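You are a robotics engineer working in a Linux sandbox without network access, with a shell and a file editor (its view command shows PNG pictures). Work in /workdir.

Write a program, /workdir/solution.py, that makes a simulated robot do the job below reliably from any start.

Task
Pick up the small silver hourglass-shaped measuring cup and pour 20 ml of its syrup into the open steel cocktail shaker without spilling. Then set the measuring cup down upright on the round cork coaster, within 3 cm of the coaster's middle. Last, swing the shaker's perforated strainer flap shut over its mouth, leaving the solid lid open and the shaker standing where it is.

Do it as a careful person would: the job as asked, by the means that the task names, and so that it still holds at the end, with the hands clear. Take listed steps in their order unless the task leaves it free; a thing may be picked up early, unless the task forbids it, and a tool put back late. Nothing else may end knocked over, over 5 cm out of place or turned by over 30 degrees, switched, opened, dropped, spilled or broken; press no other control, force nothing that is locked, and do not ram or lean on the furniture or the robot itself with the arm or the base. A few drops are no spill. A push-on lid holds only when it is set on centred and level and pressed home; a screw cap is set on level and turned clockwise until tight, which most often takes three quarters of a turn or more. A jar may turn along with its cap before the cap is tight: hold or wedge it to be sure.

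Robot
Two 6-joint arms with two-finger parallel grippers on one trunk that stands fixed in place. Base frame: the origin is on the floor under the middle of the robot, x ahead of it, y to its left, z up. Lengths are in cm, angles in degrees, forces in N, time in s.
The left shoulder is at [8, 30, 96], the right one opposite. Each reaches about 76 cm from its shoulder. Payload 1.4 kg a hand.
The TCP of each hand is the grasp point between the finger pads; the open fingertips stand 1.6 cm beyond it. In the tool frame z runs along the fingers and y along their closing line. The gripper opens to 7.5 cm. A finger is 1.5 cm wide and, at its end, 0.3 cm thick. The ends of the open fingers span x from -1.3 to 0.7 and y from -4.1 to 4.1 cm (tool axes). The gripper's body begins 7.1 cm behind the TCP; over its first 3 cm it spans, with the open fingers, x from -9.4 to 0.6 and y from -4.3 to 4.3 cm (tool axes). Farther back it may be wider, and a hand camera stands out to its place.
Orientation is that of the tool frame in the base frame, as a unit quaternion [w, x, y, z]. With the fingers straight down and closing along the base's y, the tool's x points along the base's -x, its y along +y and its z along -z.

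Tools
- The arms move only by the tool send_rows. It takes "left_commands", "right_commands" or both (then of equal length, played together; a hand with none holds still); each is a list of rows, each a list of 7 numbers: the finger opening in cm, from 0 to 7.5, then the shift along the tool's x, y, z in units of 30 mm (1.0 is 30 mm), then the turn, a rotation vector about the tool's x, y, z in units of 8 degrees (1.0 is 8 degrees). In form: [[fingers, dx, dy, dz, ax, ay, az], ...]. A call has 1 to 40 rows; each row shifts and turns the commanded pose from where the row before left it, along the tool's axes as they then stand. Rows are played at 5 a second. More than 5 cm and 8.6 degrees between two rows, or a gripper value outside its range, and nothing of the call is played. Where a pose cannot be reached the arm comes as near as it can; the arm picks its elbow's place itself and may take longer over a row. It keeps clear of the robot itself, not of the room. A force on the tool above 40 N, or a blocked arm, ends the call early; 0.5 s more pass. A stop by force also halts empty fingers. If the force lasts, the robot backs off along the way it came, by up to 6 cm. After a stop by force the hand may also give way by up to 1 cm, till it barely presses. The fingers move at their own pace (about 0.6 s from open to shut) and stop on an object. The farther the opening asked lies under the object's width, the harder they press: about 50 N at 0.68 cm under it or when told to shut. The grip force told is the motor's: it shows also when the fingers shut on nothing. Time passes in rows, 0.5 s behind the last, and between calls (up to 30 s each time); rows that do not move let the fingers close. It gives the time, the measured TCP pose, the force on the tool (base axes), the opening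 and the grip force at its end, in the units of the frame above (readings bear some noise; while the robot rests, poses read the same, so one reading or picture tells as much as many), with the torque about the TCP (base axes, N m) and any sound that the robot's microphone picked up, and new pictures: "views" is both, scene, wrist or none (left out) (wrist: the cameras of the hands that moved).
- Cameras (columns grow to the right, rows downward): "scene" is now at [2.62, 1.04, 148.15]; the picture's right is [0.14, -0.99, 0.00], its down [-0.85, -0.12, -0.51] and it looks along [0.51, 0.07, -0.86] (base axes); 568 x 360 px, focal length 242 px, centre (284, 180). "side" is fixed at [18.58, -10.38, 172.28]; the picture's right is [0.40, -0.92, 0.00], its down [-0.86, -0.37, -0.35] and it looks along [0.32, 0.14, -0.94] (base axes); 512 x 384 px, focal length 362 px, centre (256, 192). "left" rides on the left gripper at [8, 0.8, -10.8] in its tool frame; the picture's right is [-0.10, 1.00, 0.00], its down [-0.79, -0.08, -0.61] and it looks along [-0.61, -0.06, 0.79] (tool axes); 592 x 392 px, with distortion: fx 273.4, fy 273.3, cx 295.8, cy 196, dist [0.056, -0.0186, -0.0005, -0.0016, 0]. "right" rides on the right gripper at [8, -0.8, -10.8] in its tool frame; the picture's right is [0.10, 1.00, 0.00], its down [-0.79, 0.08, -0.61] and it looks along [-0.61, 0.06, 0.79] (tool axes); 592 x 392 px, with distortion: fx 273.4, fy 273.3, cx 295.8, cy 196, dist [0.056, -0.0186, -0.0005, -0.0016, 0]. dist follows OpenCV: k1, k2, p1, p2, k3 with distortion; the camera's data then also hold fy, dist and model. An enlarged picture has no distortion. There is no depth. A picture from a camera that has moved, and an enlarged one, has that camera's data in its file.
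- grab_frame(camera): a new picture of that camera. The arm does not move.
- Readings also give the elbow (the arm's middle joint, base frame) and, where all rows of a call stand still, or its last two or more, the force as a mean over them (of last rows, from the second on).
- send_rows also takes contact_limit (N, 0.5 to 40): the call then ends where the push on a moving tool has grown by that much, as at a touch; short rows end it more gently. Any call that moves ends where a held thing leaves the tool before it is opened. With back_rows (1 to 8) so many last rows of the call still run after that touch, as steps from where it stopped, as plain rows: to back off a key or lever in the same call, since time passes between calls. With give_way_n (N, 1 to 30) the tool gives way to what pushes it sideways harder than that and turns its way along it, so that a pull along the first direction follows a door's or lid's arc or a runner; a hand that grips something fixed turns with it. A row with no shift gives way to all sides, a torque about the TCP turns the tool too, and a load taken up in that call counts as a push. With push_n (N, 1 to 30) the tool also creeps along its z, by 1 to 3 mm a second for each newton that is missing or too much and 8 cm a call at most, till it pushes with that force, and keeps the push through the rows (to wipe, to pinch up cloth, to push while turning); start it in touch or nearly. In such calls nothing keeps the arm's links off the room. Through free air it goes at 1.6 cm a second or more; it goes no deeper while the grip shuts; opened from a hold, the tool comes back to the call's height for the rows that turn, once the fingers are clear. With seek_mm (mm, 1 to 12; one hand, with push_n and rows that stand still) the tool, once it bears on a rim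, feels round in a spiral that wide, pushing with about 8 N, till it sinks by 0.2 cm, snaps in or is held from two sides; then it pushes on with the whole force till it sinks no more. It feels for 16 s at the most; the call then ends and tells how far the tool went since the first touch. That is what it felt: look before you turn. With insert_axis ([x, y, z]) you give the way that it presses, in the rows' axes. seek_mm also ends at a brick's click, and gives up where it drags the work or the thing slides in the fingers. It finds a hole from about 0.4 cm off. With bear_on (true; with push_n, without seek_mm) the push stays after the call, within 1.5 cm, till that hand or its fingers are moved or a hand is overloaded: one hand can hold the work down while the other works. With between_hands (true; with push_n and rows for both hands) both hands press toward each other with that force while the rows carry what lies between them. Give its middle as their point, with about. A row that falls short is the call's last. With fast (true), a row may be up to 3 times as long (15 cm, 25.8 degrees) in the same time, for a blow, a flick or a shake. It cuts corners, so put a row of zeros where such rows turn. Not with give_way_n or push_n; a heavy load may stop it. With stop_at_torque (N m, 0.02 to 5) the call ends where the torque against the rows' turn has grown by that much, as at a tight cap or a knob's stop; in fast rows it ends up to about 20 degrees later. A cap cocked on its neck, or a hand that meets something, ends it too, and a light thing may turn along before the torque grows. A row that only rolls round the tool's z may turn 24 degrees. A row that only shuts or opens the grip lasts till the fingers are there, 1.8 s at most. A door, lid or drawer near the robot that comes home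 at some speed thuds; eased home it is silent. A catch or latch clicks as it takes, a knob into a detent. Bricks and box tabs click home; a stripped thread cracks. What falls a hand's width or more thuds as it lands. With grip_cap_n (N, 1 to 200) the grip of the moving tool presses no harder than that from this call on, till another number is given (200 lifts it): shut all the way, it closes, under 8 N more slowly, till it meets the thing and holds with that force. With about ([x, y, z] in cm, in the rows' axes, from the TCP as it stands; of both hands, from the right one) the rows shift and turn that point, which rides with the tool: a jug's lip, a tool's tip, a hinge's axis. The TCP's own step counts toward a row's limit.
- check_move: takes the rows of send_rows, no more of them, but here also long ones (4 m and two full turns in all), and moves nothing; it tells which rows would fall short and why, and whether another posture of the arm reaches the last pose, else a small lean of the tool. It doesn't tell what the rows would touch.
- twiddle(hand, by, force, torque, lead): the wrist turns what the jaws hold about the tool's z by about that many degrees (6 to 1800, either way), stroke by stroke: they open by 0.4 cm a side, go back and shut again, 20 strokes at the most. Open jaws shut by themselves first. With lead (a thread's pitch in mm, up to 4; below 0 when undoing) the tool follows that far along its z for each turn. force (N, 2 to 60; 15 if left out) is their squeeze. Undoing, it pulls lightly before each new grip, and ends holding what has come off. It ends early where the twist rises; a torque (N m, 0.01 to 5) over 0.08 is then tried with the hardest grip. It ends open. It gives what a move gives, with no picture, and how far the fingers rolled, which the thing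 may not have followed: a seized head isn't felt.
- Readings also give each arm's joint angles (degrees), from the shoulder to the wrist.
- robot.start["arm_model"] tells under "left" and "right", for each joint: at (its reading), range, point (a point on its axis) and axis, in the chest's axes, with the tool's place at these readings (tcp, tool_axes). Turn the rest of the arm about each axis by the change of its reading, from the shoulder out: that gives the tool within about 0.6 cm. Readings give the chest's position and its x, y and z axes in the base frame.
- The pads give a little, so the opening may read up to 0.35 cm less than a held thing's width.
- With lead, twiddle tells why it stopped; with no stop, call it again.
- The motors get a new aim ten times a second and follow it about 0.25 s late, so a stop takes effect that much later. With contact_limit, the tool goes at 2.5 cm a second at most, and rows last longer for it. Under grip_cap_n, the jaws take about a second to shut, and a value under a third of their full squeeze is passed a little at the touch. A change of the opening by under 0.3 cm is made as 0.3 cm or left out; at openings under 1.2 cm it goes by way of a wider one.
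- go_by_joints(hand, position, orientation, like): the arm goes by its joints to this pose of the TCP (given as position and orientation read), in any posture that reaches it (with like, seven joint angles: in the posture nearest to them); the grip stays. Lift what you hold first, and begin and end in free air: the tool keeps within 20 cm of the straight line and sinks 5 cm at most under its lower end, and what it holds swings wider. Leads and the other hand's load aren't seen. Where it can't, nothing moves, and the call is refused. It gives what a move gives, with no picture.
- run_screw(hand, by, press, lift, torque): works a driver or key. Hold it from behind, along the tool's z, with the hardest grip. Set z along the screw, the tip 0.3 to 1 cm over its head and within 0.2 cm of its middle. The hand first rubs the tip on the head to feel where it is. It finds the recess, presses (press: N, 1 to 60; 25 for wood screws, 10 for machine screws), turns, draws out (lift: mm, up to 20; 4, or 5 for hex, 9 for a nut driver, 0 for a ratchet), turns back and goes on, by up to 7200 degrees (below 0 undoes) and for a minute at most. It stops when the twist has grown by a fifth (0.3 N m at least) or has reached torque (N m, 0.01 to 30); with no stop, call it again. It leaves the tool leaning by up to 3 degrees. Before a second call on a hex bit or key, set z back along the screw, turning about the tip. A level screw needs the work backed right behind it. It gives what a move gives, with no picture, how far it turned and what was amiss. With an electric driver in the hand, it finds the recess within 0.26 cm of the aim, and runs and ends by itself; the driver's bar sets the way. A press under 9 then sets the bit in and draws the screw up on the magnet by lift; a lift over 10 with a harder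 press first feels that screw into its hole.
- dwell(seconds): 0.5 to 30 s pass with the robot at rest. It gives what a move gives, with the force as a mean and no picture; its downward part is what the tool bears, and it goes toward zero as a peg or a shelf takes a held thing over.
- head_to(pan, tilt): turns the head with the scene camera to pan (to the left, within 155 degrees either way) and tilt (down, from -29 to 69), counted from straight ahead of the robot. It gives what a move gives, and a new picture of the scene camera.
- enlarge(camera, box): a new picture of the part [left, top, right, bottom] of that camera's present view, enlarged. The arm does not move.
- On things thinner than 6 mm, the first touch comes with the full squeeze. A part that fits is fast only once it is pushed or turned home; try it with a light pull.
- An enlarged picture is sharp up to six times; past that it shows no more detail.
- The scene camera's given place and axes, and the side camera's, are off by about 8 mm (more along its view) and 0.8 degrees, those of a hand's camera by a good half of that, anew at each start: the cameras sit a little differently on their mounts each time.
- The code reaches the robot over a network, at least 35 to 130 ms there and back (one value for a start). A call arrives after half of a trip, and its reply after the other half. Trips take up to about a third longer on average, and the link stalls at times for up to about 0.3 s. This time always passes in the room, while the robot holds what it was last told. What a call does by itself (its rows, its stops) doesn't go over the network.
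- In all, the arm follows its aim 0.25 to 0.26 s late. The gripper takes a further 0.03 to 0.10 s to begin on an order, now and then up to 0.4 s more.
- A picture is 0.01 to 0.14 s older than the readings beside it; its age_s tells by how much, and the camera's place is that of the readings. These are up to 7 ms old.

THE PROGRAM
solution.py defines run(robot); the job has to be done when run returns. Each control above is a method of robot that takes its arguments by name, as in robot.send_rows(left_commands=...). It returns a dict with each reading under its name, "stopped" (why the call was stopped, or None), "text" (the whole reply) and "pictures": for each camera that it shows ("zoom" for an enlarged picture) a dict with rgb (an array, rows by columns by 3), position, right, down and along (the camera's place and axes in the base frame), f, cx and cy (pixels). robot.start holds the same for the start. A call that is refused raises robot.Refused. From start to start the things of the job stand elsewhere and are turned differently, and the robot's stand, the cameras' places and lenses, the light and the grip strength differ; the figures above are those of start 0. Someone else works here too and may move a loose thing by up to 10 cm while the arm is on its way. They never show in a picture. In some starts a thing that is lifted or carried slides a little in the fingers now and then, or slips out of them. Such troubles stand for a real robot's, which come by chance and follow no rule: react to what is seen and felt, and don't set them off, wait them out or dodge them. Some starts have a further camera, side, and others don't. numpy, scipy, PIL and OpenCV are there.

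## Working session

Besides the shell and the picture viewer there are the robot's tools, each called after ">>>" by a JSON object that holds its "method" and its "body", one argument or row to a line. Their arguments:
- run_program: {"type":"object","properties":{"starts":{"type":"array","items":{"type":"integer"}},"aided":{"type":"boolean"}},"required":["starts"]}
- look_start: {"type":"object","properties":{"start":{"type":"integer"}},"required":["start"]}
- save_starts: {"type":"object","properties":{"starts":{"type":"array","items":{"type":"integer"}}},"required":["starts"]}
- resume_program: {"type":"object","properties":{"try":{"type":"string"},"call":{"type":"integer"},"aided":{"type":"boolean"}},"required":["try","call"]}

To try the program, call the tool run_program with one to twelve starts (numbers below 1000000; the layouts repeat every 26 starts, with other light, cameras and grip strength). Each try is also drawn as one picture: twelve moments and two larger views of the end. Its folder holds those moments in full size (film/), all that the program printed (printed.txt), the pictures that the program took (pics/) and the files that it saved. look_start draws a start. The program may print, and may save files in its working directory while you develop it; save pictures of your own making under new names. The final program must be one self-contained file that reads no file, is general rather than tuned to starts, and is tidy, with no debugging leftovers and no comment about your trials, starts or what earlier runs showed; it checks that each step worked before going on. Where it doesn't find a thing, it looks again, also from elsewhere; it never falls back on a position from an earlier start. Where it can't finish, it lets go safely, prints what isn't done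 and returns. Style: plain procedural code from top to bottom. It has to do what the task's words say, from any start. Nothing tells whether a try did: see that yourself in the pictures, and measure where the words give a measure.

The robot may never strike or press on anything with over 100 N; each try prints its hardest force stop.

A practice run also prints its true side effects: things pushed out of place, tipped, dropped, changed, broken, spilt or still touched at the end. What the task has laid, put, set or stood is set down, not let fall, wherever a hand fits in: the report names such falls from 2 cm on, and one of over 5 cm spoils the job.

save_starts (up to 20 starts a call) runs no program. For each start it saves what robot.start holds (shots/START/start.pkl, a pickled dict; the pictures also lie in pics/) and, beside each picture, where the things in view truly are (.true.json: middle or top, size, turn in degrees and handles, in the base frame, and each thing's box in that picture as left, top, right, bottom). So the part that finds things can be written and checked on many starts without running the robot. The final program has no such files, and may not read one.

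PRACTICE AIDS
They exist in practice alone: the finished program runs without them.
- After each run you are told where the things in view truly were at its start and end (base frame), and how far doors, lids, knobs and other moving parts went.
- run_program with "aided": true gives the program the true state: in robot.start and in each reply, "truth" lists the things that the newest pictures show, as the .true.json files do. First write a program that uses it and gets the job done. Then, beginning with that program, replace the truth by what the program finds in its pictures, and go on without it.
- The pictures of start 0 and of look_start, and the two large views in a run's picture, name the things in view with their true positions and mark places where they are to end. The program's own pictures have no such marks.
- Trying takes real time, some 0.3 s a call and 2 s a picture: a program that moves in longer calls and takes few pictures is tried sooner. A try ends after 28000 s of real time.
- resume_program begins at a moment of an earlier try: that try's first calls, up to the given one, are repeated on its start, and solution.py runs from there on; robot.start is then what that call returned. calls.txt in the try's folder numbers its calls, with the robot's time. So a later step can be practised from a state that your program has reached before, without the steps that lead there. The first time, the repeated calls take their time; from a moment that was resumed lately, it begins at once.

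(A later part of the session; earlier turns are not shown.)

```bash
cd /workdir; ls runs | tail -30; grep -v " rows \| survey " runs/029_start4454/log.txt | cut -c1-230 | tail -130
```

```text
026_start2
026_start20
026_start22
026_start4
026_start5
026_start7
026_start8
027_start104
027_start1087
027_start131
027_start2023
027_start211
027_start292
027_start373
027_start4
027_start401
027_start51
027_start533
027_start717
028_start13
029_start211
029_start3113
029_start3274
029_start4004
029_start4116
029_start4228
029_start4333
029_start4454
029_start4555
029_start533
6    true cup [35.1, 5.2, 76.4] 0
6 calibrate left [ 0.23  1.6  -3.01] [ 1.28  0.12 -0.09] 0.57 lean [-0.61  0.66] #1
6    true cup [35.1, 5.2, 76.4] 0
6 calibrate right [ 1.52 10.08  1.38] [ 0.53  1.55 -2.68] 0.63 lean [-7.82  4.72] #2
6 level 7.85 0.74 0.73 lean [-0.   0.7] #3
6 level 7.83 0.63 0.78 lean [-0.08  0.93] #4
6 level 7.83 0.71 0.80 lean [-0.12  0.97] #5
6 content 24.87 {}
6 waist left 0.50 -80
6 route 0.95 3 [34.63 14.09 79.5 ] z[ 0.16 -0.93 -0.34]
18    true cup [35.1, 5.2, 76.4] 0
18 sight cup [-1.34 -0.43 -0.1 ] 0.65 lean [0.79 1.05] #6
23    true cup [35.1, 5.2, 76.4] 0
23 sight cup [-0.   -0.15 -0.13] 0.70 lean [-0.32  1.05] #7
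25    true cup [35.1, 5.2, 76.4] 0
25 sight cup [-0.11 -0.23 -0.02] 0.69 lean [-0.12  1.21] #8
35    true cup [35.0, 5.2, 78.5] 3
35 grip [ 2.64 -0.08  0.24] z[-0.96  0.01 -0.29] 0.62 lean [ 1.19 -2.12] #9
35 route 0.64 3 [60.42 -5.74 86.57] z[ 0.96 -0.02 -0.29]
41    true cup [60.5, -4.8, 88.2] 2
41 grip [ 2.64 -0.04  0.21] z[-0.96  0.   -0.27] 0.73 lean [ 1.75 -0.95] #10
41    true cup [60.5, -4.8, 88.2] 2
41 sight shaker [-0.57 -0.05  0.2 ] 0.59 lean [-0.95  0.57] #11
41 pour 0.82 [-1.68 90.   16.   15.   14.   13.   12.   13.   13.  ]
41 route 0.42 1 [68.44  1.79 97.56] z[ 0.97 -0.03 -0.26]
47    true cup [68.4, 2.1, 97.3] 1
47 grip [ 2.58 -0.06  0.29] z[-0.96  0.   -0.27] 0.72 lean [ 1.25 -0.15] #12
50    true cup [69.9, 0.8, 98.7] 17
50 grip [ 2.57 -0.09  0.3 ] z[-0.96  0.01 -0.27] 0.66 lean [ 0.82 17.6 ] #13
50    true cup [69.9, 0.8, 98.7] 17
50 sight shaker [ 0.22  0.24 -0.01] 0.58 lean [-1.1  -0.12] #14
52 tilt 18.00 17.73
56    true cup [70.4, -0.3, 97.9] 38
56 grip [ 2.61 -0.    0.26] z[-0.96 -0.   -0.29] 0.63 lean [-0.17 35.68] #15
56    true cup [70.4, -0.3, 97.9] 38
56 sight shaker [0.35 0.25 0.16] 0.55 lean [-1.97  0.36] #16
60 tilt 40 39.75
65    true cup [71.2, -0.3, 99.9] 61
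65 grip [ 2.6  -0.    0.23] z[-0.96 -0.   -0.29] 0.69 lean [ 1.18 50.11] #17
65    true cup [71.2, -0.3, 99.9] 61
65 sight shaker [ 0.18  0.38 -0.38] 0.43 lean [-4.26 -2.16] #18
67 tilt 61.24 60.76
70    true cup [71.3, 0.0, 100.3] 67
70 grip [ 2.6  -0.05  0.13] z[-0.96  0.   -0.26] 0.71 lean [ 2.7  52.95] #19
70    true cup [71.3, 0.0, 100.3] 67
70 sight shaker [-0.04 -0.11  0.18] 0.37 lean [-2.67 -0.78] #20
75 tilt 67.74 67.61
80    true cup [71.2, 0.3, 100.5] 68
80 grip [ 2.61 -0.07  0.15] z[-0.96  0.01 -0.27] 0.66 lean [ 0.68 53.73] #21
80 tilt 69.24 69.43
86 edge 1.87 [46.26 14.26 71.9 ]
86 route 0.65 4 [46.58 13.98 81.46] z[ 0.62 -0.74 -0.27]
93    true cup [46.2, 14.2, 83.1] 3
93 grip [ 2.62 -0.    0.22] z[-0.97 -0.   -0.23] 0.70 lean [ 1.93 -2.29] #22
106 pressed [ 1.56  1.2   1.01  0.65  0.33  0.12 -0.16 -0.25 -0.32 -0.35 -0.35]
112 route 0.58 3 [30. 35. 96.] z[ 0.44 -0.37 -0.82]
116 level 5.10 1.13 0.75 lean [-0.07  0.43] #23
116 level 5.10 1.16 0.78 lean [-0.1   0.57] #24
116 level 5.10 1.03 0.78 lean [-0.16  0.71] #25
116 content 4.69 {'keep': np.float64(4.871222685756191), 'aim': np.float64(4.871222685756191)}
116 carry right 1.54 9 2.20 20 20
116 route 0.44 1 [38.79 11.34 82.8 ] z[ 0.81  0.3  -0.5 ]
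123    true cup [47.1, 14.2, 76.4] 0
123 sight cup [-0.84  4.2   0.36] 0.41 lean [0.86 0.84] #26
123    true cup [47.1, 14.2, 76.4] 0
123 sight cup [-1.04  4.64  0.33] 0.72 lean [0.65 0.75] #27
140    true cup [47.1, 14.2, 76.4] 0
140 sight cup [-0.48 -0.34 -0.89] 0.72 lean [ 1.85 -0.01] #28
143    true cup [47.1, 14.2, 76.4] 0
143 sight cup [ 0.27 -0.71 -0.34] 0.63 lean [ 0.1  -0.44] #29
154    true cup [46.9, 13.7, 77.5] 0
154 grip [ 6.1  -0.04  2.77] z[-0.87  0.01 -0.5 ] 0.67 lean [0.16 0.33] #30
158    true cup [48.5, 11.3, 77.3] 2
158 grip [ 6.69 -0.29  3.16] z[-0.87  0.03 -0.49] 0.60 lean [0.3  1.15] #31
163    true cup [50.5, 9.2, 78.2] 1
163 grip [ 6.7  -0.3   3.16] z[-0.87  0.03 -0.49] 0.59 lean [ 0.41 -0.16] #32
166    true cup [52.7, 6.9, 78.2] 1
166 grip [ 6.68 -0.35  3.11] z[-0.87  0.03 -0.49] 0.59 lean [ 0.76 -0.61] #33
169    true cup [52.4, 2.0, 78.0] 1
169 grip [ 6.67 -0.31  3.18] z[-0.87  0.03 -0.5 ] 0.63 lean [ 0.52 -1.05] #34
172    true cup [51.8, -3.3, 76.7] 6
172 grip [8.69 0.11 3.07] z[-0.98  0.02 -0.19] 0.36 lean [18.33  4.39] #35
172 TROUBLE the cup has shifted in the fingers and doesn't show
193 pressed [2.16 2.06 2.   1.94 1.88 1.81 1.78 1.74 1.63 1.56]
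199 route 1.00 1 [ 30. -35.  96.] z[ 0.44  0.37 -0.82]
202 carry right 0.42 3 2.20 -30 -30
202 route 1.00 3 [ 48.03 -18.94  82.9 ] z[ 0.75 -0.43 -0.5 ]
208    true cup [54.3, -23.2, 76.4] 0
208 sight cup [-0.45  2.95  0.46] 0.64 lean [-0.61  0.48] #36
214    true cup [54.3, -23.2, 76.4] 0
214 sight cup [-0.12 -0.41 -0.58] 0.58 lean [-0.28  0.9 ] #37
217    true cup [54.3, -23.2, 76.4] 0
217 sight cup [ 0.25 -0.49 -0.52] 0.76 lean [ 1.34 -0.06] #38
228    true cup [54.0, -23.1, 78.0] 2
228 grip [ 5.82 -0.14  2.63] z[-0.84  0.02 -0.54] 0.61 lean [0.26 2.16] #39
234    true cup [59.1, -22.4, 79.2] 3
234 grip [ 5.82 -0.15  2.58] z[-0.85  0.02 -0.53] 0.72 lean [ 1.8  -0.17] #40
236    true cup [61.2, -19.6, 79.8] 2
236 grip [ 5.82 -0.11  2.57] z[-0.85  0.01 -0.53] 0.70 lean [ 1.53 -0.85] #41
249 pressed [ 1.69  1.57  1.23  0.77  0.52  0.22 -0.05 -0.39 -0.63 -0.69 -0.76 -0.79]
255 route 1.00 1 [ 30. -35.  96.] z[ 0.44  0.37 -0.82]
259 opening 102.00 0.52 lean [-0.75  0.6 ] #42
268 route 0.50 1 [52.24 13.96 92.26] z[ 0.91 -0.31 -0.28]
272    true cup [61.6, -19.2, 77.0] 0
272 sight shaker [-1.1  -2.95  0.98] 0.52 lean [-0.45  0.01] #43
272 push left 2.90 0.00 [0.57 0.57 0.62 0.56 0.46 0.55 0.73 0.7  0.76 0.78 0.68 0.56 0.78] ['6225', '6225', '7335', '8335', '9325', '9325', '9325', '9325', '9425', '9425', '9425']
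272 route 0.67 3 [70.32 13.45 98.13] z[ 0.89 -0.35 -0.28]
282    true cup [61.6, -19.2, 77.0] 0
282 sight shaker [-0.82  0.33 -0.33] 0.30 lean [-0.97 -0.29] #44
324 pressed [ 0.01 -0.32 -0.57 -0.61 -0.61]
328 route 0.41 3 [30. 35. 96.] z[ 0.44 -0.37 -0.82]
333 opening 1.00 0.40 lean [-0.96  0.38] #45
```

```bash
cd /workdir; cat log.py; cat dbg.py
```

```text
import time as _time
_LOG={'n':0,'t':0,'truth':{},'f':None}
def LOG(kind,*a):
    if _LOG['f'] is None: _LOG['f']=open('log.txt','w'); np.set_printoptions(precision=2,suppress=True,linewidth=200)
    a=list(a)
    if kind=='prior': _LOG['prior']=a; return
    if kind=='rows':
        hand,n,r,arm=a; _LOG['t']=r['time']; _LOG['reply']=r
        extra=[l for l in r['text'].split('\n') if 'reach' in l or 'heard' in l]
        a=[hand[0],n,arm['pose'][0].round(1),'lag',(arm['pose'][0]-arm['aim'][0]).round(1),'lead',arm['lead'][0].round(1),'F',np.array(r[hand+'_contact_force']),'w',r[hand+'_gripper_width'],'q',np.array(r[hand+'_joint angles']).round(),r['stopped'] or '',*extra]
    elif len(a)>=3 and isinstance(a[-3],dict) and 'rgb' in a[-3]:
        pic,outline,pose=a[-3:]; _LOG['n']+=1; a=a[:-3]+['lean',np.degrees(pose[1][:2,2]),'#%d'%_LOG['n']]
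        im=draw(pic,[(outline_at(pic,outline,pose)[0],(0,255,0))])
        if 'mask' in pic: im[pic['mask']>0,2]=np.minimum(im[pic['mask']>0,2].astype(int)+50,255)
        cv2.imwrite(f"fit{_LOG['n']:02d}_{kind}.jpg",im)
        import pickle,gzip; pickle.dump(({k:v for k,v in pic.items() if isinstance(k,str) and k!='gradient'},pose,_LOG.get('prior'),dict(_LOG['truth']),_LOG.get('reply',{}).get('time')),gzip.open(f"{kind}{_LOG['n']:02d}.pkl.gz",'wb',1))
    f=lambda x: f'{x:.2f}' if isinstance(x,(float,np.floating)) else (f'{x[0]} z{x[1][:,2]}' if isinstance(x,tuple) and len(x)==2 and np.shape(x[1])==(3,3) else str(x))
    print(f"{_LOG['t']:.0f}",kind,*map(f,a),file=_LOG['f'],flush=True)
_run=run
def run(robot):
    enlarge=robot.enlarge
    def spy(**k):
        r=enlarge(**k)
        for t in r.get('truth',[]): _LOG['truth'][t['name']]=t
        j=truth(r,'jigger')
        if j and k['camera']!='scene': LOG('   true cup',j['centre'],j['tilt'])
        return r
    try: robot.enlarge=spy
    except Exception as e: print('no spy',e)
    t=_time.time(); _run(robot); print('real',round(_time.time()-t),'s')
def truth(r,name):
    for t in r.get('truth',[]):
        if t['name']==name: return t
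def true_shaker(r):
    t=truth(r,'left cocktail shaker'); return np.array(t['centre'])*[1,1,0]-1.55*heading(t['yaw']+90)+87.8*UP,t['yaw']+40
def draw(pic,sets,scale=1,gamma=.7):
    im=cv2.resize((255*(pic['rgb'][:,:,::-1]/255.)**gamma).astype(np.uint8),None,fx=scale,fy=scale,interpolation=cv2.INTER_CUBIC)
    for P,c in sets:
        for u in (project(pic,P)+.5)*scale-.5:
            if abs(u).max()<1e4: cv2.circle(im,(int(u[0]*16),int(u[1]*16)),12,c,-1,cv2.LINE_AA,4)
    return im
def load(f):
    import json
    d={k:(np.array(v) if isinstance(v,list) else v) for k,v in json.load(open(f[:-4]+'.json')).items()}
    d['rgb']=cv2.imread(f)[:,:,::-1].copy(); return d
def show(pic,outline,pose,name,n=[0]):
    n[0]+=1; cv2.imwrite(f'fit{n[0]:02d}_{name}.png',draw(pic,[(outline_at(pic,outline,pose)[0],(0,255,0))]))
```

```bash
cd /workdir; awk '$1>=116 && $1<=200' runs/029_start4454/log.txt | grep -v " survey " | cut -c1-200
```

```text
116 rows l 14 [29.8 34.8 95.5] lag [-0.2 -0.2 -0.5] lead [0. 0. 0.] F [ 1.2 -0.9 -1.8] w 7.44 q [-25. -19.   0. 128.  53.  58. -57.] 
116 level 5.10 1.13 0.75 lean [-0.07  0.43] #23
116 level 5.10 1.16 0.78 lean [-0.1   0.57] #24
116 level 5.10 1.03 0.78 lean [-0.16  0.71] #25
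116 content 4.69 {'keep': np.float64(4.871222685756191), 'aim': np.float64(4.871222685756191)}
116 carry right 1.54 9 2.20 20 20
116 route 0.44 1 [38.79 11.34 82.8 ] z[ 0.81  0.3  -0.5 ]
123 rows r 20 [38.9 11.1 83. ] lag [ 0.1 -0.3  0.2] lead [0. 0. 0.] F [-1.7 -3.1  1.3] w 7.50 q [ 60.  28.   0. 123. -34. 125.  24.] 
123    true cup [47.1, 14.2, 76.4] 0
123 sight cup [-0.84  4.2   0.36] 0.41 lean [0.86 0.84] #26
123    true cup [47.1, 14.2, 76.4] 0
123 sight cup [-1.04  4.64  0.33] 0.72 lean [0.65 0.75] #27
139 rows r 10 [42.3 17.6 81.7] lag [ 0.2 -0.1  0.5] lead [0. 0. 0.] F [-1.5 -3.9  0.2] w 7.50 q [ 61.  42.   0.  98. -22. 126.  25.] 
140 rows r 2 [42.1 17.6 81.3] lag [ 0.2 -0.2  0.5] lead [-0.2  0.1 -0.4] F [-2.8 -6.7  1.5] w 7.50 q [ 61.  43.   0.  98. -22. 126.  26.] 
140    true cup [47.1, 14.2, 76.4] 0
140 sight cup [-0.48 -0.34 -0.89] 0.72 lean [ 1.85 -0.01] #28
142 rows r 7 [45.6 19.  80.1] lag [-0.2  0.2  0.7] lead [-0.2  0.1 -0.4] F [-4.  -5.5  0.8] w 7.50 q [ 58.  50.   0.  86. -19. 123.  25.] 
143 rows r 2 [46.1 18.7 79.8] lag [-0.1  0.2  0.8] lead [ 0.1 -0.2 -0.7] F [-3.2 -5.   1.4] w 7.50 q [ 57.  50.   0.  86. -18. 122.  25.] 
143    true cup [47.1, 14.2, 76.4] 0
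143 sight cup [ 0.27 -0.71 -0.34] 0.63 lean [ 0.1  -0.44] #29
145 rows r 7 [46.1 18.2 77.2] lag [0.  0.5 1. ] lead [ 0.1 -0.2 -0.7] F [-1.2  0.2  2.3] w 7.50 q [ 57.  53.   0.  89. -25. 122.  24.] 
146 rows r 2 [46.1 17.9 76.7] lag [0.  0.4 0.7] lead [ 0.  -0.4 -0.9] F [1.3 2.  1.2] w 7.50 q [ 57.  53.   0.  90. -27. 123.  23.] 
150 rows r 8 [46.1 17.9 76.7] lag [0.1 0.4 0.7] lead [ 0.  -0.4 -0.9] F [-0.3 -0.6  1.3] w 4.04 q [ 57.  53.   0.  91. -28. 123.  23.] 
152 rows r 6 [45.8 17.4 77. ] lag [-0.2 -0.1 -1.2] lead [ 0.  -0.4 -0.9] F [ 2.4  5.2 -3.5] w 4.04 q [ 57.  52.   0.  91. -25. 123.  23.] 
153 rows r 4 [46.  17.6 78.6] lag [-0.2 -0.3 -1.3] lead [ 0.2 -0.   0.8] F [ 2.7  3.1 -3.6] w 4.04 q [ 57.  50.   0.  91. -24. 123.  23.] 
154 rows r 2 [46.  17.8 78.9] lag [-0.3 -0.4 -1.3] lead [0.2 0.2 1.2] F [ 1.2  2.3 -3. ] w 4.11 q [ 57.  50.   0.  91. -24. 123.  23.] 
154    true cup [46.9, 13.7, 77.5] 0
154 grip [ 6.1  -0.04  2.77] z[-0.87  0.01 -0.5 ] 0.67 lean [0.16 0.33] #30
158 rows r 7 [48.  15.4 79.5] lag [-0.4 -0.3 -1.5] lead [0.2 0.2 1.2] F [ 0.1  0.6 -2.4] w 4.11 q [ 54.  47.   0.  95. -27. 120.  22.] 
158    true cup [48.5, 11.3, 77.3] 2
158 grip [ 6.69 -0.29  3.16] z[-0.87  0.03 -0.49] 0.60 lean [0.3  1.15] #31
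163 rows r 7 [50.3 13.1 80.4] lag [-0.4 -0.2 -1.3] lead [0.2 0.2 1.2] F [ 2.7  3.6 -2.7] w 4.11 q [ 50.  45.   0.  97. -29. 117.  20.] 
163    true cup [50.5, 9.2, 78.2] 1
163 grip [ 6.7  -0.3   3.16] z[-0.87  0.03 -0.49] 0.59 lean [ 0.41 -0.16] #32
166 rows r 7 [52.8 10.5 80.4] lag [-0.4 -0.2 -1.3] lead [0.2 0.2 1.2] F [ 2.5  3.4 -2. ] w 4.11 q [ 46.  45.   0.  98. -30. 113.  19.] 
166    true cup [52.7, 6.9, 78.2] 1
166 grip [ 6.68 -0.35  3.11] z[-0.87  0.03 -0.49] 0.59 lean [ 0.76 -0.61] #33
169 rows r 8 [52.9  5.7 80.3] lag [-0.3 -0.2 -1.4] lead [0.2 0.2 1.2] F [ 3.   3.8 -4.3] w 4.11 q [ 42.  39.   0. 110. -38. 109.  16.] 
169    true cup [52.4, 2.0, 78.0] 1
169 grip [ 6.67 -0.31  3.18] z[-0.87  0.03 -0.5 ] 0.63 lean [ 0.52 -1.05] #34
172 rows r 8 [52.8  0.7 80.6] lag [-0.3 -0.2 -1.1] lead [0.2 0.2 1.2] F [ 2.7  2.5 -3. ] w 4.00 q [ 37.  34.   0. 120. -42. 105.  14.] 
172    true cup [51.8, -3.3, 76.7] 6
172 grip [8.69 0.11 3.07] z[-0.98  0.02 -0.19] 0.36 lean [18.33  4.39] #35
172 TROUBLE the cup has shifted in the fingers and doesn't show
177 rows r 2 [52.7  0.7 80.6] lag [-0.3 -0.2 -1.1] lead [0.2 0.2 1.2] F [ 2.9  2.  -2.8] w 4.00 q [ 37.  34.   0. 120. -43. 105.  14.] 
178 rows r 2 [52.7  0.6 80.6] lag [-0.3 -0.4 -1.1] lead [0.3 0.2 1.2] F [ 0.4  1.  -2.1] w 4.00 q [ 37.  34.   0. 121. -44. 105.  13.] 
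183 rows r 22 [ 55.2 -21.3  80.6] lag [-0.3  0.1 -0.8] lead [0.3 0.2 1.2] F [-0.3 -0.7 -1.6] w 4.00 q [  6.  26.   0. 138. -55.  78.  -2.] 
184 rows r 2 [ 55.1 -21.5  80.5] lag [-0.3  0.2 -0.5] lead [ 0.3 -0.   0.8] F [ 0.4  0.7 -3. ] w 4.00 q [  6.  26.   0. 138. -54.  78.  -2.] 
185 rows r 2 [ 55.1 -21.5  80.4] lag [-0.4  0.2 -0.3] lead [ 0.3 -0.   0.8] F [-2.3  1.   0.7] w 4.00 q [  6.  27.   0. 138. -55.  78.  -2.] 
186 rows r 2 [ 55.1 -21.5  80.4] lag [-0.4  0.2 -0. ] lead [ 0.3 -0.   0.8] F [-1.7  0.3  1.5] w 4.00 q [  6.  27.   0. 138. -55.  78.  -2.] 
187 rows r 2 [ 55.2 -21.5  80.3] lag [-0.3  0.2  0.2] lead [ 0.3 -0.   0.8] F [-3.8  0.5  3.7] w 4.00 q [  6.  27.   0. 138. -55.  78.  -2.] 
188 rows r 2 [ 55.4 -21.5  80.3] lag [-0.1  0.2  0.4] lead [ 0.3 -0.   0.8] F [-3.7  0.6  3. ] w 4.00 q [  6.  28.   0. 138. -56.  78.  -2.] 
189 rows r 2 [ 55.6 -21.5  80.2] lag [0.1 0.2 0.7] lead [ 0.3 -0.   0.8] F [-3.3  1.1  3.5] w 4.00 q [  6.  28.   0. 138. -57.  78.  -2.] 
190 rows r 2 [ 55.6 -21.4  80.2] lag [0.1 0.2 0.9] lead [ 0.3 -0.   0.8] F [-3.5  0.1  4. ] w 3.99 q [  6.  28.   0. 138. -58.  78.  -2.] 
191 rows r 2 [ 55.8 -21.4  80.1] lag [0.3 0.3 1.2] lead [ 0.3 -0.   0.8] F [-3.8  1.3  4.2] w 3.99 q [  6.  29.   0. 138. -59.  78.  -2.] 
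192 rows r 2 [ 56.  -21.3  80. ] lag [0.5 0.4 1.4] lead [ 0.3 -0.   0.8] F [-2.2  0.6  4.8] w 3.98 q [  6.  30.   0. 137. -60.  78.  -2.] 
193 rows r 2 [ 56.2 -21.2  79.9] lag [0.7 0.4 1.6] lead [ 0.3 -0.   0.8] F [-3.2  1.1  4.1] w 3.98 q [  6.  30.   0. 137. -60.  78.  -2.] 
193 pressed [2.16 2.06 2.   1.94 1.88 1.81 1.78 1.74 1.63 1.56]
194 rows r 2 [ 56.1 -21.3  80.2] lag [0.6 0.4 0.7] lead [ 0.3 -0.   0.8] F [ 0.8  1.2 -1.8] w 3.98 q [  6.  29.   0. 137. -59.  77.  -2.] 
196 rows r 4 [ 55.9 -21.4  79.8] lag [0.4 0.2 0.3] lead [ 0.3 -0.   0.8] F [ 0.8  0.1 -1. ] w 7.48 q [  6.  29.   0. 137. -58.  78.  -2.] 
199 rows r 15 [ 48.2 -24.2  85.3] lag [-0.2  0.1 -0.7] lead [ 0.3 -0.   0.8] F [ 3.1  0.7 -2.7] w 7.48 q [  3.   6.   0. 154. -49.  76.  -4.] 
199 route 1.00 1 [ 30. -35.  96.] z[ 0.44  0.37 -0.82]
```

```bash
cd /workdir; awk '$1>=112 && $1<=200' runs/029_start4116/log.txt | grep -v " survey " | cut -c1-220; grep calibrate runs/029_start4116/log.txt
```

```text
112 rows l 2 [48.4 16.4 73.9] lag [-0.2  0.2 -0.1] lead [ 0.3 -0.1  0.1] F [-1.1  0.8  2.7] w 2.67 q [  4.  50.   0. 135. -69.  48. -16.] 
113 rows l 2 [48.5 16.4 73.8] lag [-0.1  0.2  0.1] lead [ 0.3 -0.1  0.1] F [-2.5  0.7  3.5] w 2.67 q [  4.  51.   0. 135. -70.  48. -16.] 
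114 rows l 2 [48.7 16.4 73.7] lag [0.1 0.2 0.4] lead [ 0.3 -0.1  0.1] F [-1.8  0.   3.6] w 2.67 q [  4.  51.   0. 134. -71.  48. -16.] 
115 rows l 2 [48.9 16.3 73.7] lag [0.3 0.1 0.6] lead [ 0.3 -0.1  0.1] F [-1.8  0.   5. ] w 2.67 q [  4.  52.   0. 134. -72.  48. -15.] 
115 pressed [ 1.86  1.47  1.15  0.92  0.57  0.31 -0.03 -0.3  -0.37 -0.42 -0.43]
116 rows l 2 [48.9 16.3 73.8] lag [0.3 0.1 0.3] lead [ 0.3 -0.1  0.1] F [ 0.6 -0.8  0.3] w 2.67 q [  4.  52.   0. 134. -72.  48. -15.] 
118 rows l 4 [48.7 16.3 73.6] lag [0.1 0.1 0.1] lead [ 0.3 -0.1  0.1] F [ 0.4  0.  -0.9] w 7.48 q [  4.  52.   0. 134. -72.  48. -15.] 
121 rows l 14 [43.7 23.1 78.8] lag [ 0.1  0.  -0.3] lead [ 0.3 -0.1  0.1] F [ 2.2 -0.3 -4.2] w 7.48 q [ -8.  34.   0. 148. -61.  37. -24.] 
121 route 0.97 3 [30. 35. 96.] z[ 0.44 -0.37 -0.82]
125 rows l 13 [30.  34.9 95.6] lag [-0.  -0.1 -0.4] lead [0. 0. 0.] F [ 0.6 -0.9 -2.3] w 7.48 q [-25. -19.   0. 129.  52.  59. -57.] 
125 level 5.25 1.47 0.71 lean [ 0.24 -0.2 ] #23
125 level 5.26 1.47 0.70 lean [ 0.3  -0.24] #24
125 level 5.28 1.50 0.70 lean [ 0.46 -0.2 ] #25
125 content 5.44 {'keep': np.float64(5.857023754142936), 'aim': np.float64(5.857023754142936)}
125 carry right 1.60 9 2.20 30 30
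125 route 0.55 1 [41.13 12.34 82.4 ] z[ 0.75  0.43 -0.5 ]
132 rows r 20 [41.2 12.1 82.6] lag [ 0.1 -0.3  0.2] lead [0. 0. 0.] F [-1.4 -4.1  2.2] w 7.50 q [ 56.  30.   0. 122. -39. 113.  15.] 
132    true cup [49.0, 16.5, 76.4] 0
132 sight cup [-0.43  4.46  0.38] 0.73 lean [-0.13  1.04] #26
138 rows r 10 [44.8 19.2 81.4] lag [0.2 0.  0.6] lead [0. 0. 0.] F [-2.  -4.6  1. ] w 7.50 q [ 57.  44.   0.  96. -28. 113.  16.] 
140 rows r 2 [44.6 19.1 80.8] lag [ 0.1 -0.1  0.4] lead [-0.1 -0.  -0.5] F [-1.6 -4.5  0.6] w 7.50 q [ 57.  45.   0.  95. -28. 114.  16.] 
140    true cup [49.0, 16.5, 76.4] 0
140 sight cup [-0.49 -0.33 -0.77] 0.61 lean [-1.52  0.4 ] #27
142 rows r 7 [47.6 21.2 79.7] lag [-0.   0.2  0.7] lead [-0.1 -0.  -0.5] F [-3.2 -5.8  1.7] w 7.50 q [ 56.  53.   0.  83. -26. 114.  15.] 
142    true cup [49.0, 16.5, 76.4] 0
142 sight cup [-0.12 -0.73 -0.37] 0.70 lean [-1.32  0.65] #28
144 rows r 7 [47.8 20.8 77.2] lag [0.1 0.5 1. ] lead [-0.1 -0.  -0.5] F [-0.6  0.   2.2] w 7.50 q [ 56.  56.   0.  84. -29. 114.  15.] 
145 rows r 3 [47.6 20.3 76.5] lag [0.  0.4 0.8] lead [-0.1 -0.4 -0.9] F [0.3 1.2 2. ] w 7.50 q [ 55.  56.   0.  85. -30. 113.  14.] 
149 rows r 8 [47.7 20.3 76.5] lag [0.1 0.4 0.8] lead [-0.1 -0.4 -0.9] F [0.  1.3 1.6] w 4.01 q [ 55.  56.   0.  85. -30. 113.  14.] 
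151 rows r 6 [47.4 19.9 76.8] lag [-0.2 -0.1 -1.2] lead [-0.1 -0.4 -0.9] F [ 4.1  5.4 -3.6] w 4.01 q [ 55.  55.   0.  86. -28. 113.  14.] 
152 rows r 4 [47.4 19.9 77.6] lag [-0.4 -0.4 -2. ] lead [ 0.1 -0.   0.7] F [0.  0.7 0.1] w 4.01 q [ 55.  54.   0.  86. -27. 113.  14.] stopped in row 4 (right hand): the arm was blocked; the commanded pose is now the mea
152 TROUBLE the right arm didn't get through: stopped in row 4 (right hand): the arm was blocked; the commanded pose is now the measured one
156 rows r 6 [47.  19.4 78.1] lag [-0.2 -0.4 -1.2] lead [0. 0. 0.] F [ 2.   3.8 -2.9] w 4.01 q [ 56.  52.   0.  88. -27. 114.  14.] 
157 rows r 3 [47.1 19.5 78.6] lag [-0.3 -0.6 -1.7] lead [0.2 0.3 1. ] F [ 0.4 -0.4 -0.4] w 4.01 q [ 56.  52.   0.  88. -27. 114.  14.] stopped in row 3 (right hand): the arm was blocked; the commanded pose is now the mea
157 TROUBLE the right arm didn't get through: stopped in row 3 (right hand): the arm was blocked; the commanded pose is now the measured one
160 rows r 4 [46.8 19.1 78. ] lag [-0.1 -0.3 -1.3] lead [0. 0. 0.] F [ 3.8  4.8 -2.5] w 4.01 q [ 56.  52.   0.  89. -28. 114.  15.] 
162 rows r 3 [46.9 19.1 78.7] lag [-0.1 -0.6 -1.6] lead [0.1 0.3 1. ] F [-0.2  0.1  0.2] w 4.01 q [ 56.  51.   0.  90. -28. 115.  15.] stopped in row 3 (right hand): the arm was blocked; the commanded pose is now the mea
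162 TROUBLE the right arm didn't get through: stopped in row 3 (right hand): the arm was blocked; the commanded pose is now the measured one
164 rows r 3 [46.8 18.8 78.5] lag [-0.1 -0.2 -0.8] lead [0. 0. 0.] F [ 2.   3.6 -2.4] w 4.01 q [ 56.  51.   0.  90. -28. 115.  15.] 
165 rows r 3 [46.7 18.8 78.7] lag [-0.1 -0.3 -1.3] lead [0.1 0.1 0.7] F [ 3.   4.8 -2.8] w 4.01 q [ 56.  50.   0.  91. -28. 116.  16.] 
166 rows r 3 [46.9 19.  79.4] lag [-0.1 -0.3 -1.1] lead [0.1 0.3 1.2] F [ 2.1  5.  -3.4] w 4.01 q [ 56.  50.   0.  91. -29. 116.  16.] 
173 rows r 29 [ 54.6 -10.   79.1] lag [-0.4  0.2 -1. ] lead [0.1 0.3 1.2] F [ 1.2  2.5 -3.4] w 4.01 q [ 21.  32.   0. 132. -55.  86.  -1.] 
174 rows r 2 [ 54.8 -10.5  79.1] lag [-0.4  0.  -0.9] lead [ 0.3 -0.1  1. ] F [ 1.1  2.  -1.5] w 4.01 q [ 20.  32.   0. 132. -55.  85.  -2.] 
175 rows r 2 [ 54.9 -10.4  79.1] lag [-0.3  0.  -0.5] lead [ 0.3 -0.1  1. ] F [-0.2  0.8 -0.8] w 4.01 q [ 20.  32.   0. 132. -56.  85.  -2.] 
176 rows r 2 [ 55.  -10.4  79.2] lag [-0.2  0.1 -0.1] lead [ 0.3 -0.1  1. ] F [-0.7  0.6  0.5] w 4.01 q [ 20.  32.   0. 132. -56.  85.  -2.] 
177 rows r 2 [ 55.  -10.3  79. ] lag [-0.3  0.1  0. ] lead [ 0.3 -0.1  1. ] F [-2.2 -0.3  2. ] w 4.01 q [ 20.  32.   0. 132. -57.  85.  -2.] 
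178 rows r 2 [ 55.  -10.4  78.7] lag [-0.3  0.1  0. ] lead [ 0.3 -0.1  1. ] F [-1.2 -0.5  1.1] w 4.01 q [ 20.  33.   0. 132. -57.  85.  -2.] 
179 rows r 2 [ 54.9 -10.4  78.3] lag [-0.3  0.  -0.1] lead [ 0.3 -0.1  1. ] F [-3.3 -0.8  2.5] w 4.01 q [ 20.  33.   0. 132. -58.  85.  -2.] 
180 rows r 2 [ 54.9 -10.5  78. ] lag [-0.4  0.  -0.2] lead [ 0.3 -0.1  1. ] F [-3.5 -0.2  2.6] w 4.01 q [ 20.  34.   0. 132. -58.  85.  -2.] 
181 rows r 2 [ 54.9 -10.5  77.8] lag [-0.4  0.  -0.1] lead [ 0.3 -0.1  1. ] F [-2.7  0.   2.8] w 4.01 q [ 20.  34.   0. 132. -59.  85.  -2.] 
182 rows r 2 [ 54.8 -10.5  77.4] lag [-0.4  0.  -0.1] lead [ 0.3 -0.1  1. ] F [-2.3 -1.1  2.5] w 4.01 q [ 20.  35.   0. 132. -59.  85.  -2.] 
183 rows r 2 [ 54.9 -10.5  77.2] lag [-0.4  0.  -0. ] lead [ 0.3 -0.1  1. ] F [-3.1  0.2  2.1] w 4.01 q [ 20.  35.   0. 132. -60.  85.  -2.] 
184 rows r 2 [ 54.9 -10.4  77.1] lag [-0.3  0.1  0.2] lead [ 0.3 -0.1  1. ] F [-3.4 -0.7  2.8] w 4.01 q [ 20.  36.   0. 132. -61.  85.  -2.] 
185 rows r 2 [ 55.2 -10.4  77. ] lag [-0.1  0.1  0.4] lead [ 0.3 -0.1  1. ] F [-3.6  0.1  3.2] w 4.01 q [ 20.  36.   0. 132. -61.  85.  -2.] 
186 rows r 2 [ 55.3 -10.3  77. ] lag [0.  0.1 0.7] lead [ 0.3 -0.1  1. ] F [-3.2 -1.2  3.7] w 4.01 q [ 20.  37.   0. 132. -62.  85.  -2.] 
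186 pressed [ 1.95  2.03  2.13  1.95  1.63  1.24  0.87  0.66  0.3   0.09  0.02 -0.08 -0.1 ]
187 rows r 2 [ 55.3 -10.3  77.1] lag [0.  0.2 0.3] lead [ 0.3 -0.1  1. ] F [-2.1  0.4 -0.2] w 4.01 q [ 20.  37.   0. 132. -62.  85.  -2.] 
188 rows r 4 [ 55.3 -10.3  77.1] lag [0.  0.2 0.3] lead [ 0.3 -0.1  1. ] F [-1.3 -0.1  1.2] w 7.50 q [ 20.  37.   0. 132. -62.  85.  -3.] 
192 rows r 15 [ 47.7 -14.3  82.5] lag [-0.1  0.1 -0.5] lead [ 0.3 -0.1  1. ] F [ 2.3  1.4 -3. ] w 7.50 q [ 18.  15.   0. 154. -61.  83.  -3.] 
192 route 1.00 3 [ 30. -35.  96.] z[ 0.44  0.37 -0.82]
196 rows r 15 [ 29.9 -34.9  95.4] lag [-0.1  0.1 -0.6] lead [0. 0. 0.] F [ 1.3 -0.1 -2.4] w 7.50 q [-24. -27.   0. 140.  40.  59. -58.] 
197 rows r 1 [ 30.  -35.   95.7] lag [-0.   0.  -0.3] lead [0. 0. 0.] F [ 0.  -0.5 -2.2] w 7.50 q [-24. -27.   0. 139.  41.  60. -58.] 
197 carry left 0.20 2 2.20 -50 -50
197 route 0.12 1 [48.31 -5.33 83.5 ] z[ 0.56 -0.66 -0.5 ]
6 calibrate left [-0.15  2.34 -2.84] [-0.37  1.01 -0.51] 0.59 lean [-1.08 -0.  ] #1
6 calibrate right [ 1.3  10.63  1.99] [-0.72  2.14 -2.83] 0.57 lean [-8.27  4.58] #2
```

```bash
cd /workdir; ls runs/029_start4454 runs/029_start4454/film | head -80 | tr '\n' ' '; grep -h calibrate runs/02[679]_*/log.txt | awk '{print}' | cut -c1-75 | sort | uniq | head -0; for d in runs/02[5679]_*; do echo -n "$(basename $d) "; grep -h calibrate $d/log.txt | cut -d' ' -f3- | sed 's/lean.*//' | tr '\n' ' '; echo; done
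```

```text
runs/029_start4454: calibrate01.pkl.gz calibrate02.pkl.gz calls.txt film film.png fit01_calibrate.jpg fit02_calibrate.jpg fit03_level.jpg fit04_level.jpg fit05_level.jpg fit06_sight.jpg fit07_sight.jpg fit08_sight.jpg fit09_grip.jpg fit10_grip.jpg fit11_sight.jpg fit12_grip.jpg fit13_grip.jpg fit14_sight.jpg fit15_grip.jpg fit16_sight.jpg fit17_grip.jpg fit18_sight.jpg fit19_grip.jpg fit20_sight.jpg fit21_grip.jpg fit22_grip.jpg fit23_level.jpg fit24_level.jpg fit25_level.jpg fit26_sight.jpg fit27_sight.jpg fit28_sight.jpg fit29_sight.jpg fit30_grip.jpg fit31_grip.jpg fit32_grip.jpg fit33_grip.jpg fit34_grip.jpg fit35_grip.jpg fit36_sight.jpg fit37_sight.jpg fit38_sight.jpg fit39_grip.jpg fit40_grip.jpg fit41_grip.jpg fit42_opening.jpg fit43_sight.jpg fit44_sight.jpg fit45_opening.jpg grip09.pkl.gz grip10.pkl.gz grip12.pkl.gz grip13.pkl.gz grip15.pkl.gz grip17.pkl.gz grip19.pkl.gz grip21.pkl.gz grip22.pkl.gz grip30.pkl.gz grip31.pkl.gz grip32.pkl.gz grip33.pkl.gz grip34.pkl.gz grip35.pkl.gz grip39.pkl.gz grip40.pkl.gz grip41.pkl.gz level03.pkl.gz level04.pkl.gz level05.pkl.gz level23.pkl.gz level24.pkl.gz level25.pkl.gz log.txt opening42.pkl.gz opening45.pkl.gz pics printed.txt 025_start0 left [-2.78  3.13  1.1 ] [ 0.25 -0.2  -0.29] 0.62  right [ 0.69  1.64 -0.45] [-0.26 -0.48 -0.29] 0.65  
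025_start16 left [-1.65  0.2  -2.54] [ 1.71 -1.58  0.38] 0.61  right [-0.14 -5.64 -1.31] [ 0.55 -2.99  1.73] 0.62  
025_start18 left [-0.92  3.29 -2.23] [1.12 0.29 0.23] 0.65  right [ 4.02  0.12 -5.12] [ 0.14  0.05 -0.04] 0.59  
025_start2 left [-1.22  4.44 -1.21] [-0.57 -0.58 -1.15] 0.61  right [-0.76  1.34 -2.45] [-0.62 -0.03 -0.01] 0.56  
025_start23 left [ 0.23 -1.1   0.85] [0.55 2.26 0.55] 0.62  right [-0.46 -1.19  2.32] [-0.14  1.09  0.56] 0.62  
025_start24 left [ 1.49 -1.31 -2.04] [-0.76  0.64  0.47] 0.64  right [0.95 3.75 0.69] [-0.58  0.48 -0.76] 0.64  
025_start5 left [-1.5   2.91  5.12] [ 1.73  2.39 -0.25] 0.60  right [-0.09 -1.8  -4.06] [0.34 0.83 0.53] 0.55  
025_start8 left [ 0.24  2.   -2.75] [ 0.69  0.   -0.3 ] 0.59  right [ 2.29 10.64  2.08] [ 0.48  0.9  -3.01] 0.69  
026_start10 left [ 0.55 -1.2  -0.84] [0.3  0.27 0.69] 0.62  right [ 1.45 -0.56  0.46] [-0.45  0.2   0.47] 0.61  
026_start12 left [ 2.95  2.12 -4.28] [0.96 0.19 0.41] 0.67  right [ 1.52 -1.71 -0.49] [ 0.3  -0.11  0.87] 0.62  
026_start14 left [ 4.2   2.54 -2.56] [ 1.13 -1.4   0.57] 0.64  right [-0.74 -1.93  0.95] [ 0.49 -0.94  0.91] 0.71  
026_start17 left [-2.36  6.55  1.21] [ 0.65  0.21 -0.81] 0.64  right [-0.87  1.11 -1.6 ] [-0.98  1.62 -0.47] 0.63  
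026_start18 left [-0.89  3.3  -2.27] [1.11 0.28 0.26] 0.64  right [ 4.09  0.14 -5.04] [ 0.19  0.04 -0.12] 0.59  
026_start2 left [-1.07  4.78 -1.55] [-0.42 -0.32 -0.95] 0.61  right [-0.36  1.84 -2.54] [-0.65 -0.44 -0.24] 0.59  
026_start20 left [ 0.23 -0.86 -4.38] [-0.1   0.93  0.53] 0.62  right [ 0.51  0.88 -5.57] [-0.51  0.39  0.09] 0.64  
026_start22 left [ 0.9  -0.11 -0.43] [0.29 0.4  0.34] 0.69  right [-0.27 -1.82 -0.18] [ 0.12 -1.39  0.58] 0.63  
026_start4 left [ 0.51  3.86 -0.39] [ 1.5  -0.    0.41] 0.55  right [-2.06  0.27 -2.54] [ 0.38  1.97 -0.32] 0.60  
026_start5 left [-1.64  2.87  5.12] [ 1.77  2.4  -0.32] 0.58  right [-0.12 -1.69 -4.02] [0.41 0.76 0.51] 0.55  
026_start7 left [-1.04  1.46 -0.91] [1.26 2.02 0.08] 0.59  right [-0.76  1.75  1.26] [ 0.38  1.56 -0.76] 0.58  
026_start8 left [ 0.26  1.78 -2.64] [ 0.48 -0.07 -0.3 ] 0.63  right [ 2.17 10.81  2.2 ] [ 0.43  0.77 -2.87] 0.64  
027_start104 left [-2.91  3.    2.02] [-0.07  1.96 -0.16] 0.61  right [ 0.86  2.46 -0.05] [-0.14  1.14 -0.73] 0.54  
027_start1087 left [-0.06 -0.56 -0.9 ] [ 1.36 -1.11  1.48] 0.55  right [-2.75  0.02  0.33] [ 0.52 -1.34  0.02] 0.63  
027_start131 left [ 2.11 -3.3  -3.55] [0.02 0.1  1.26] 0.57  right [-1.73  1.07 -1.05] [ 0.89 -0.75  0.06] 0.64  
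027_start2023 left [-1.25 -1.2  -0.41] [1.23 0.99 0.84] 0.65  right [-1.91  1.11  1.4 ] [ 1.24 -0.17 -0.41] 0.67  
027_start211 left [ 2.77  2.32 -2.16] [1.  0.2 0.5] 0.54  right [ 1.88 -0.89 -0.86] [ 0.08 -0.68  0.27] 0.66  
027_start292 left [-0.65  3.24  1.01] [-0.56 -0.42 -1.17] 0.65  right [ 1.38 -0.43  2.06] [-0.47 -0.35  0.16] 0.47  
027_start373 left [-0.58  3.14  0.22] [-0.09 -0.77 -0.36] 0.59  right [1.12 0.58 1.19] [-0.25 -1.01  0.07] 0.57  
027_start4 left [ 0.35  3.67 -0.28] [ 1.54 -0.09  0.09] 0.56  right [-2.37  0.83 -2.08] [ 0.66  1.75 -0.06] 0.58  
027_start401 left [-0.95  2.69  0.01] [2.03 1.46 0.18] 0.54  right [ 1.97 -2.19  0.35] [ 1.15 -0.25  0.74] 0.56  
027_start51 left [-0.95  1.17 -0.44] [ 0.71  0.72 -0.1 ] 0.64  right [ 1.95 -1.25 -0.24] [ 0.08 -0.17  0.75] 0.64  
027_start533 left [-2.58 -2.99  1.52] [0.93 0.26 1.3 ] 0.64  right [-0.51 -2.56  2.85] [ 0.01 -0.64  0.56] 0.70  
027_start717 left [-2.    2.19 -2.97] [ 1.24 -0.02 -0.54] 0.62  right [ 0.53 -2.74  3.42] [ 0.73 -1.35  1.17] 0.70  
029_start211 left [ 2.91  2.05 -1.97] [0.86 0.1  0.62] 0.54  right [ 1.84 -0.93 -0.76] [ 0.14 -0.62  0.24] 0.64  
029_start3113 left [ 0.21 -0.42  0.05] [0.39 0.09 0.27] 0.63  right [-0.35 -2.22  0.04] [ 0.42 -0.96  1.07] 0.71  
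029_start3274 left [ 1.44 -1.3  -3.06] [-0.5   0.22  0.34] 0.59  right [ 0.58  2.5  -0.92] [-1.37  0.91 -0.39] 0.58  
029_start4004 left [-2.94  2.88  1.91] [ 0.04 -0.12 -0.11] 0.60  right [ 0.18  1.02 -0.08] [-0.56 -0.27 -0.27] 0.55  
029_start4116 left [-0.15  2.34 -2.84] [-0.37  1.01 -0.51] 0.59  right [ 1.3  10.63  1.99] [-0.72  2.14 -2.83] 0.57  
029_start4228 left [-1.3  -0.22 -1.15] [-0.62  0.27  0.41] 0.67  right [ 0.89 -4.33  0.01] [-0.21 -1.64  1.23] 0.56  
029_start4333 left [-3.39  3.9   3.25] [-0.12  0.53 -1.07] 0.63  right [-0.59  1.72 -1.35] [ 0.01  0.62 -0.28] 0.68  
029_start4454 left [ 0.23  1.6  -3.01] [ 1.28  0.12 -0.09] 0.57  right [ 1.52 10.08  1.38] [ 0.53  1.55 -2.68] 0.63  
029_start4555 left [-1.34  2.29  6.15] [ 0.62 -0.21  0.08] 0.60  right [-0.62 -2.22 -2.8 ] [ 0.32 -1.18  0.96] 0.50  
029_start533 left [-2.51 -3.07  1.61] [0.91 0.17 1.31] 0.64  right [-0.51 -2.48  2.96] [ 0.07 -0.71  0.62] 0.66  
```

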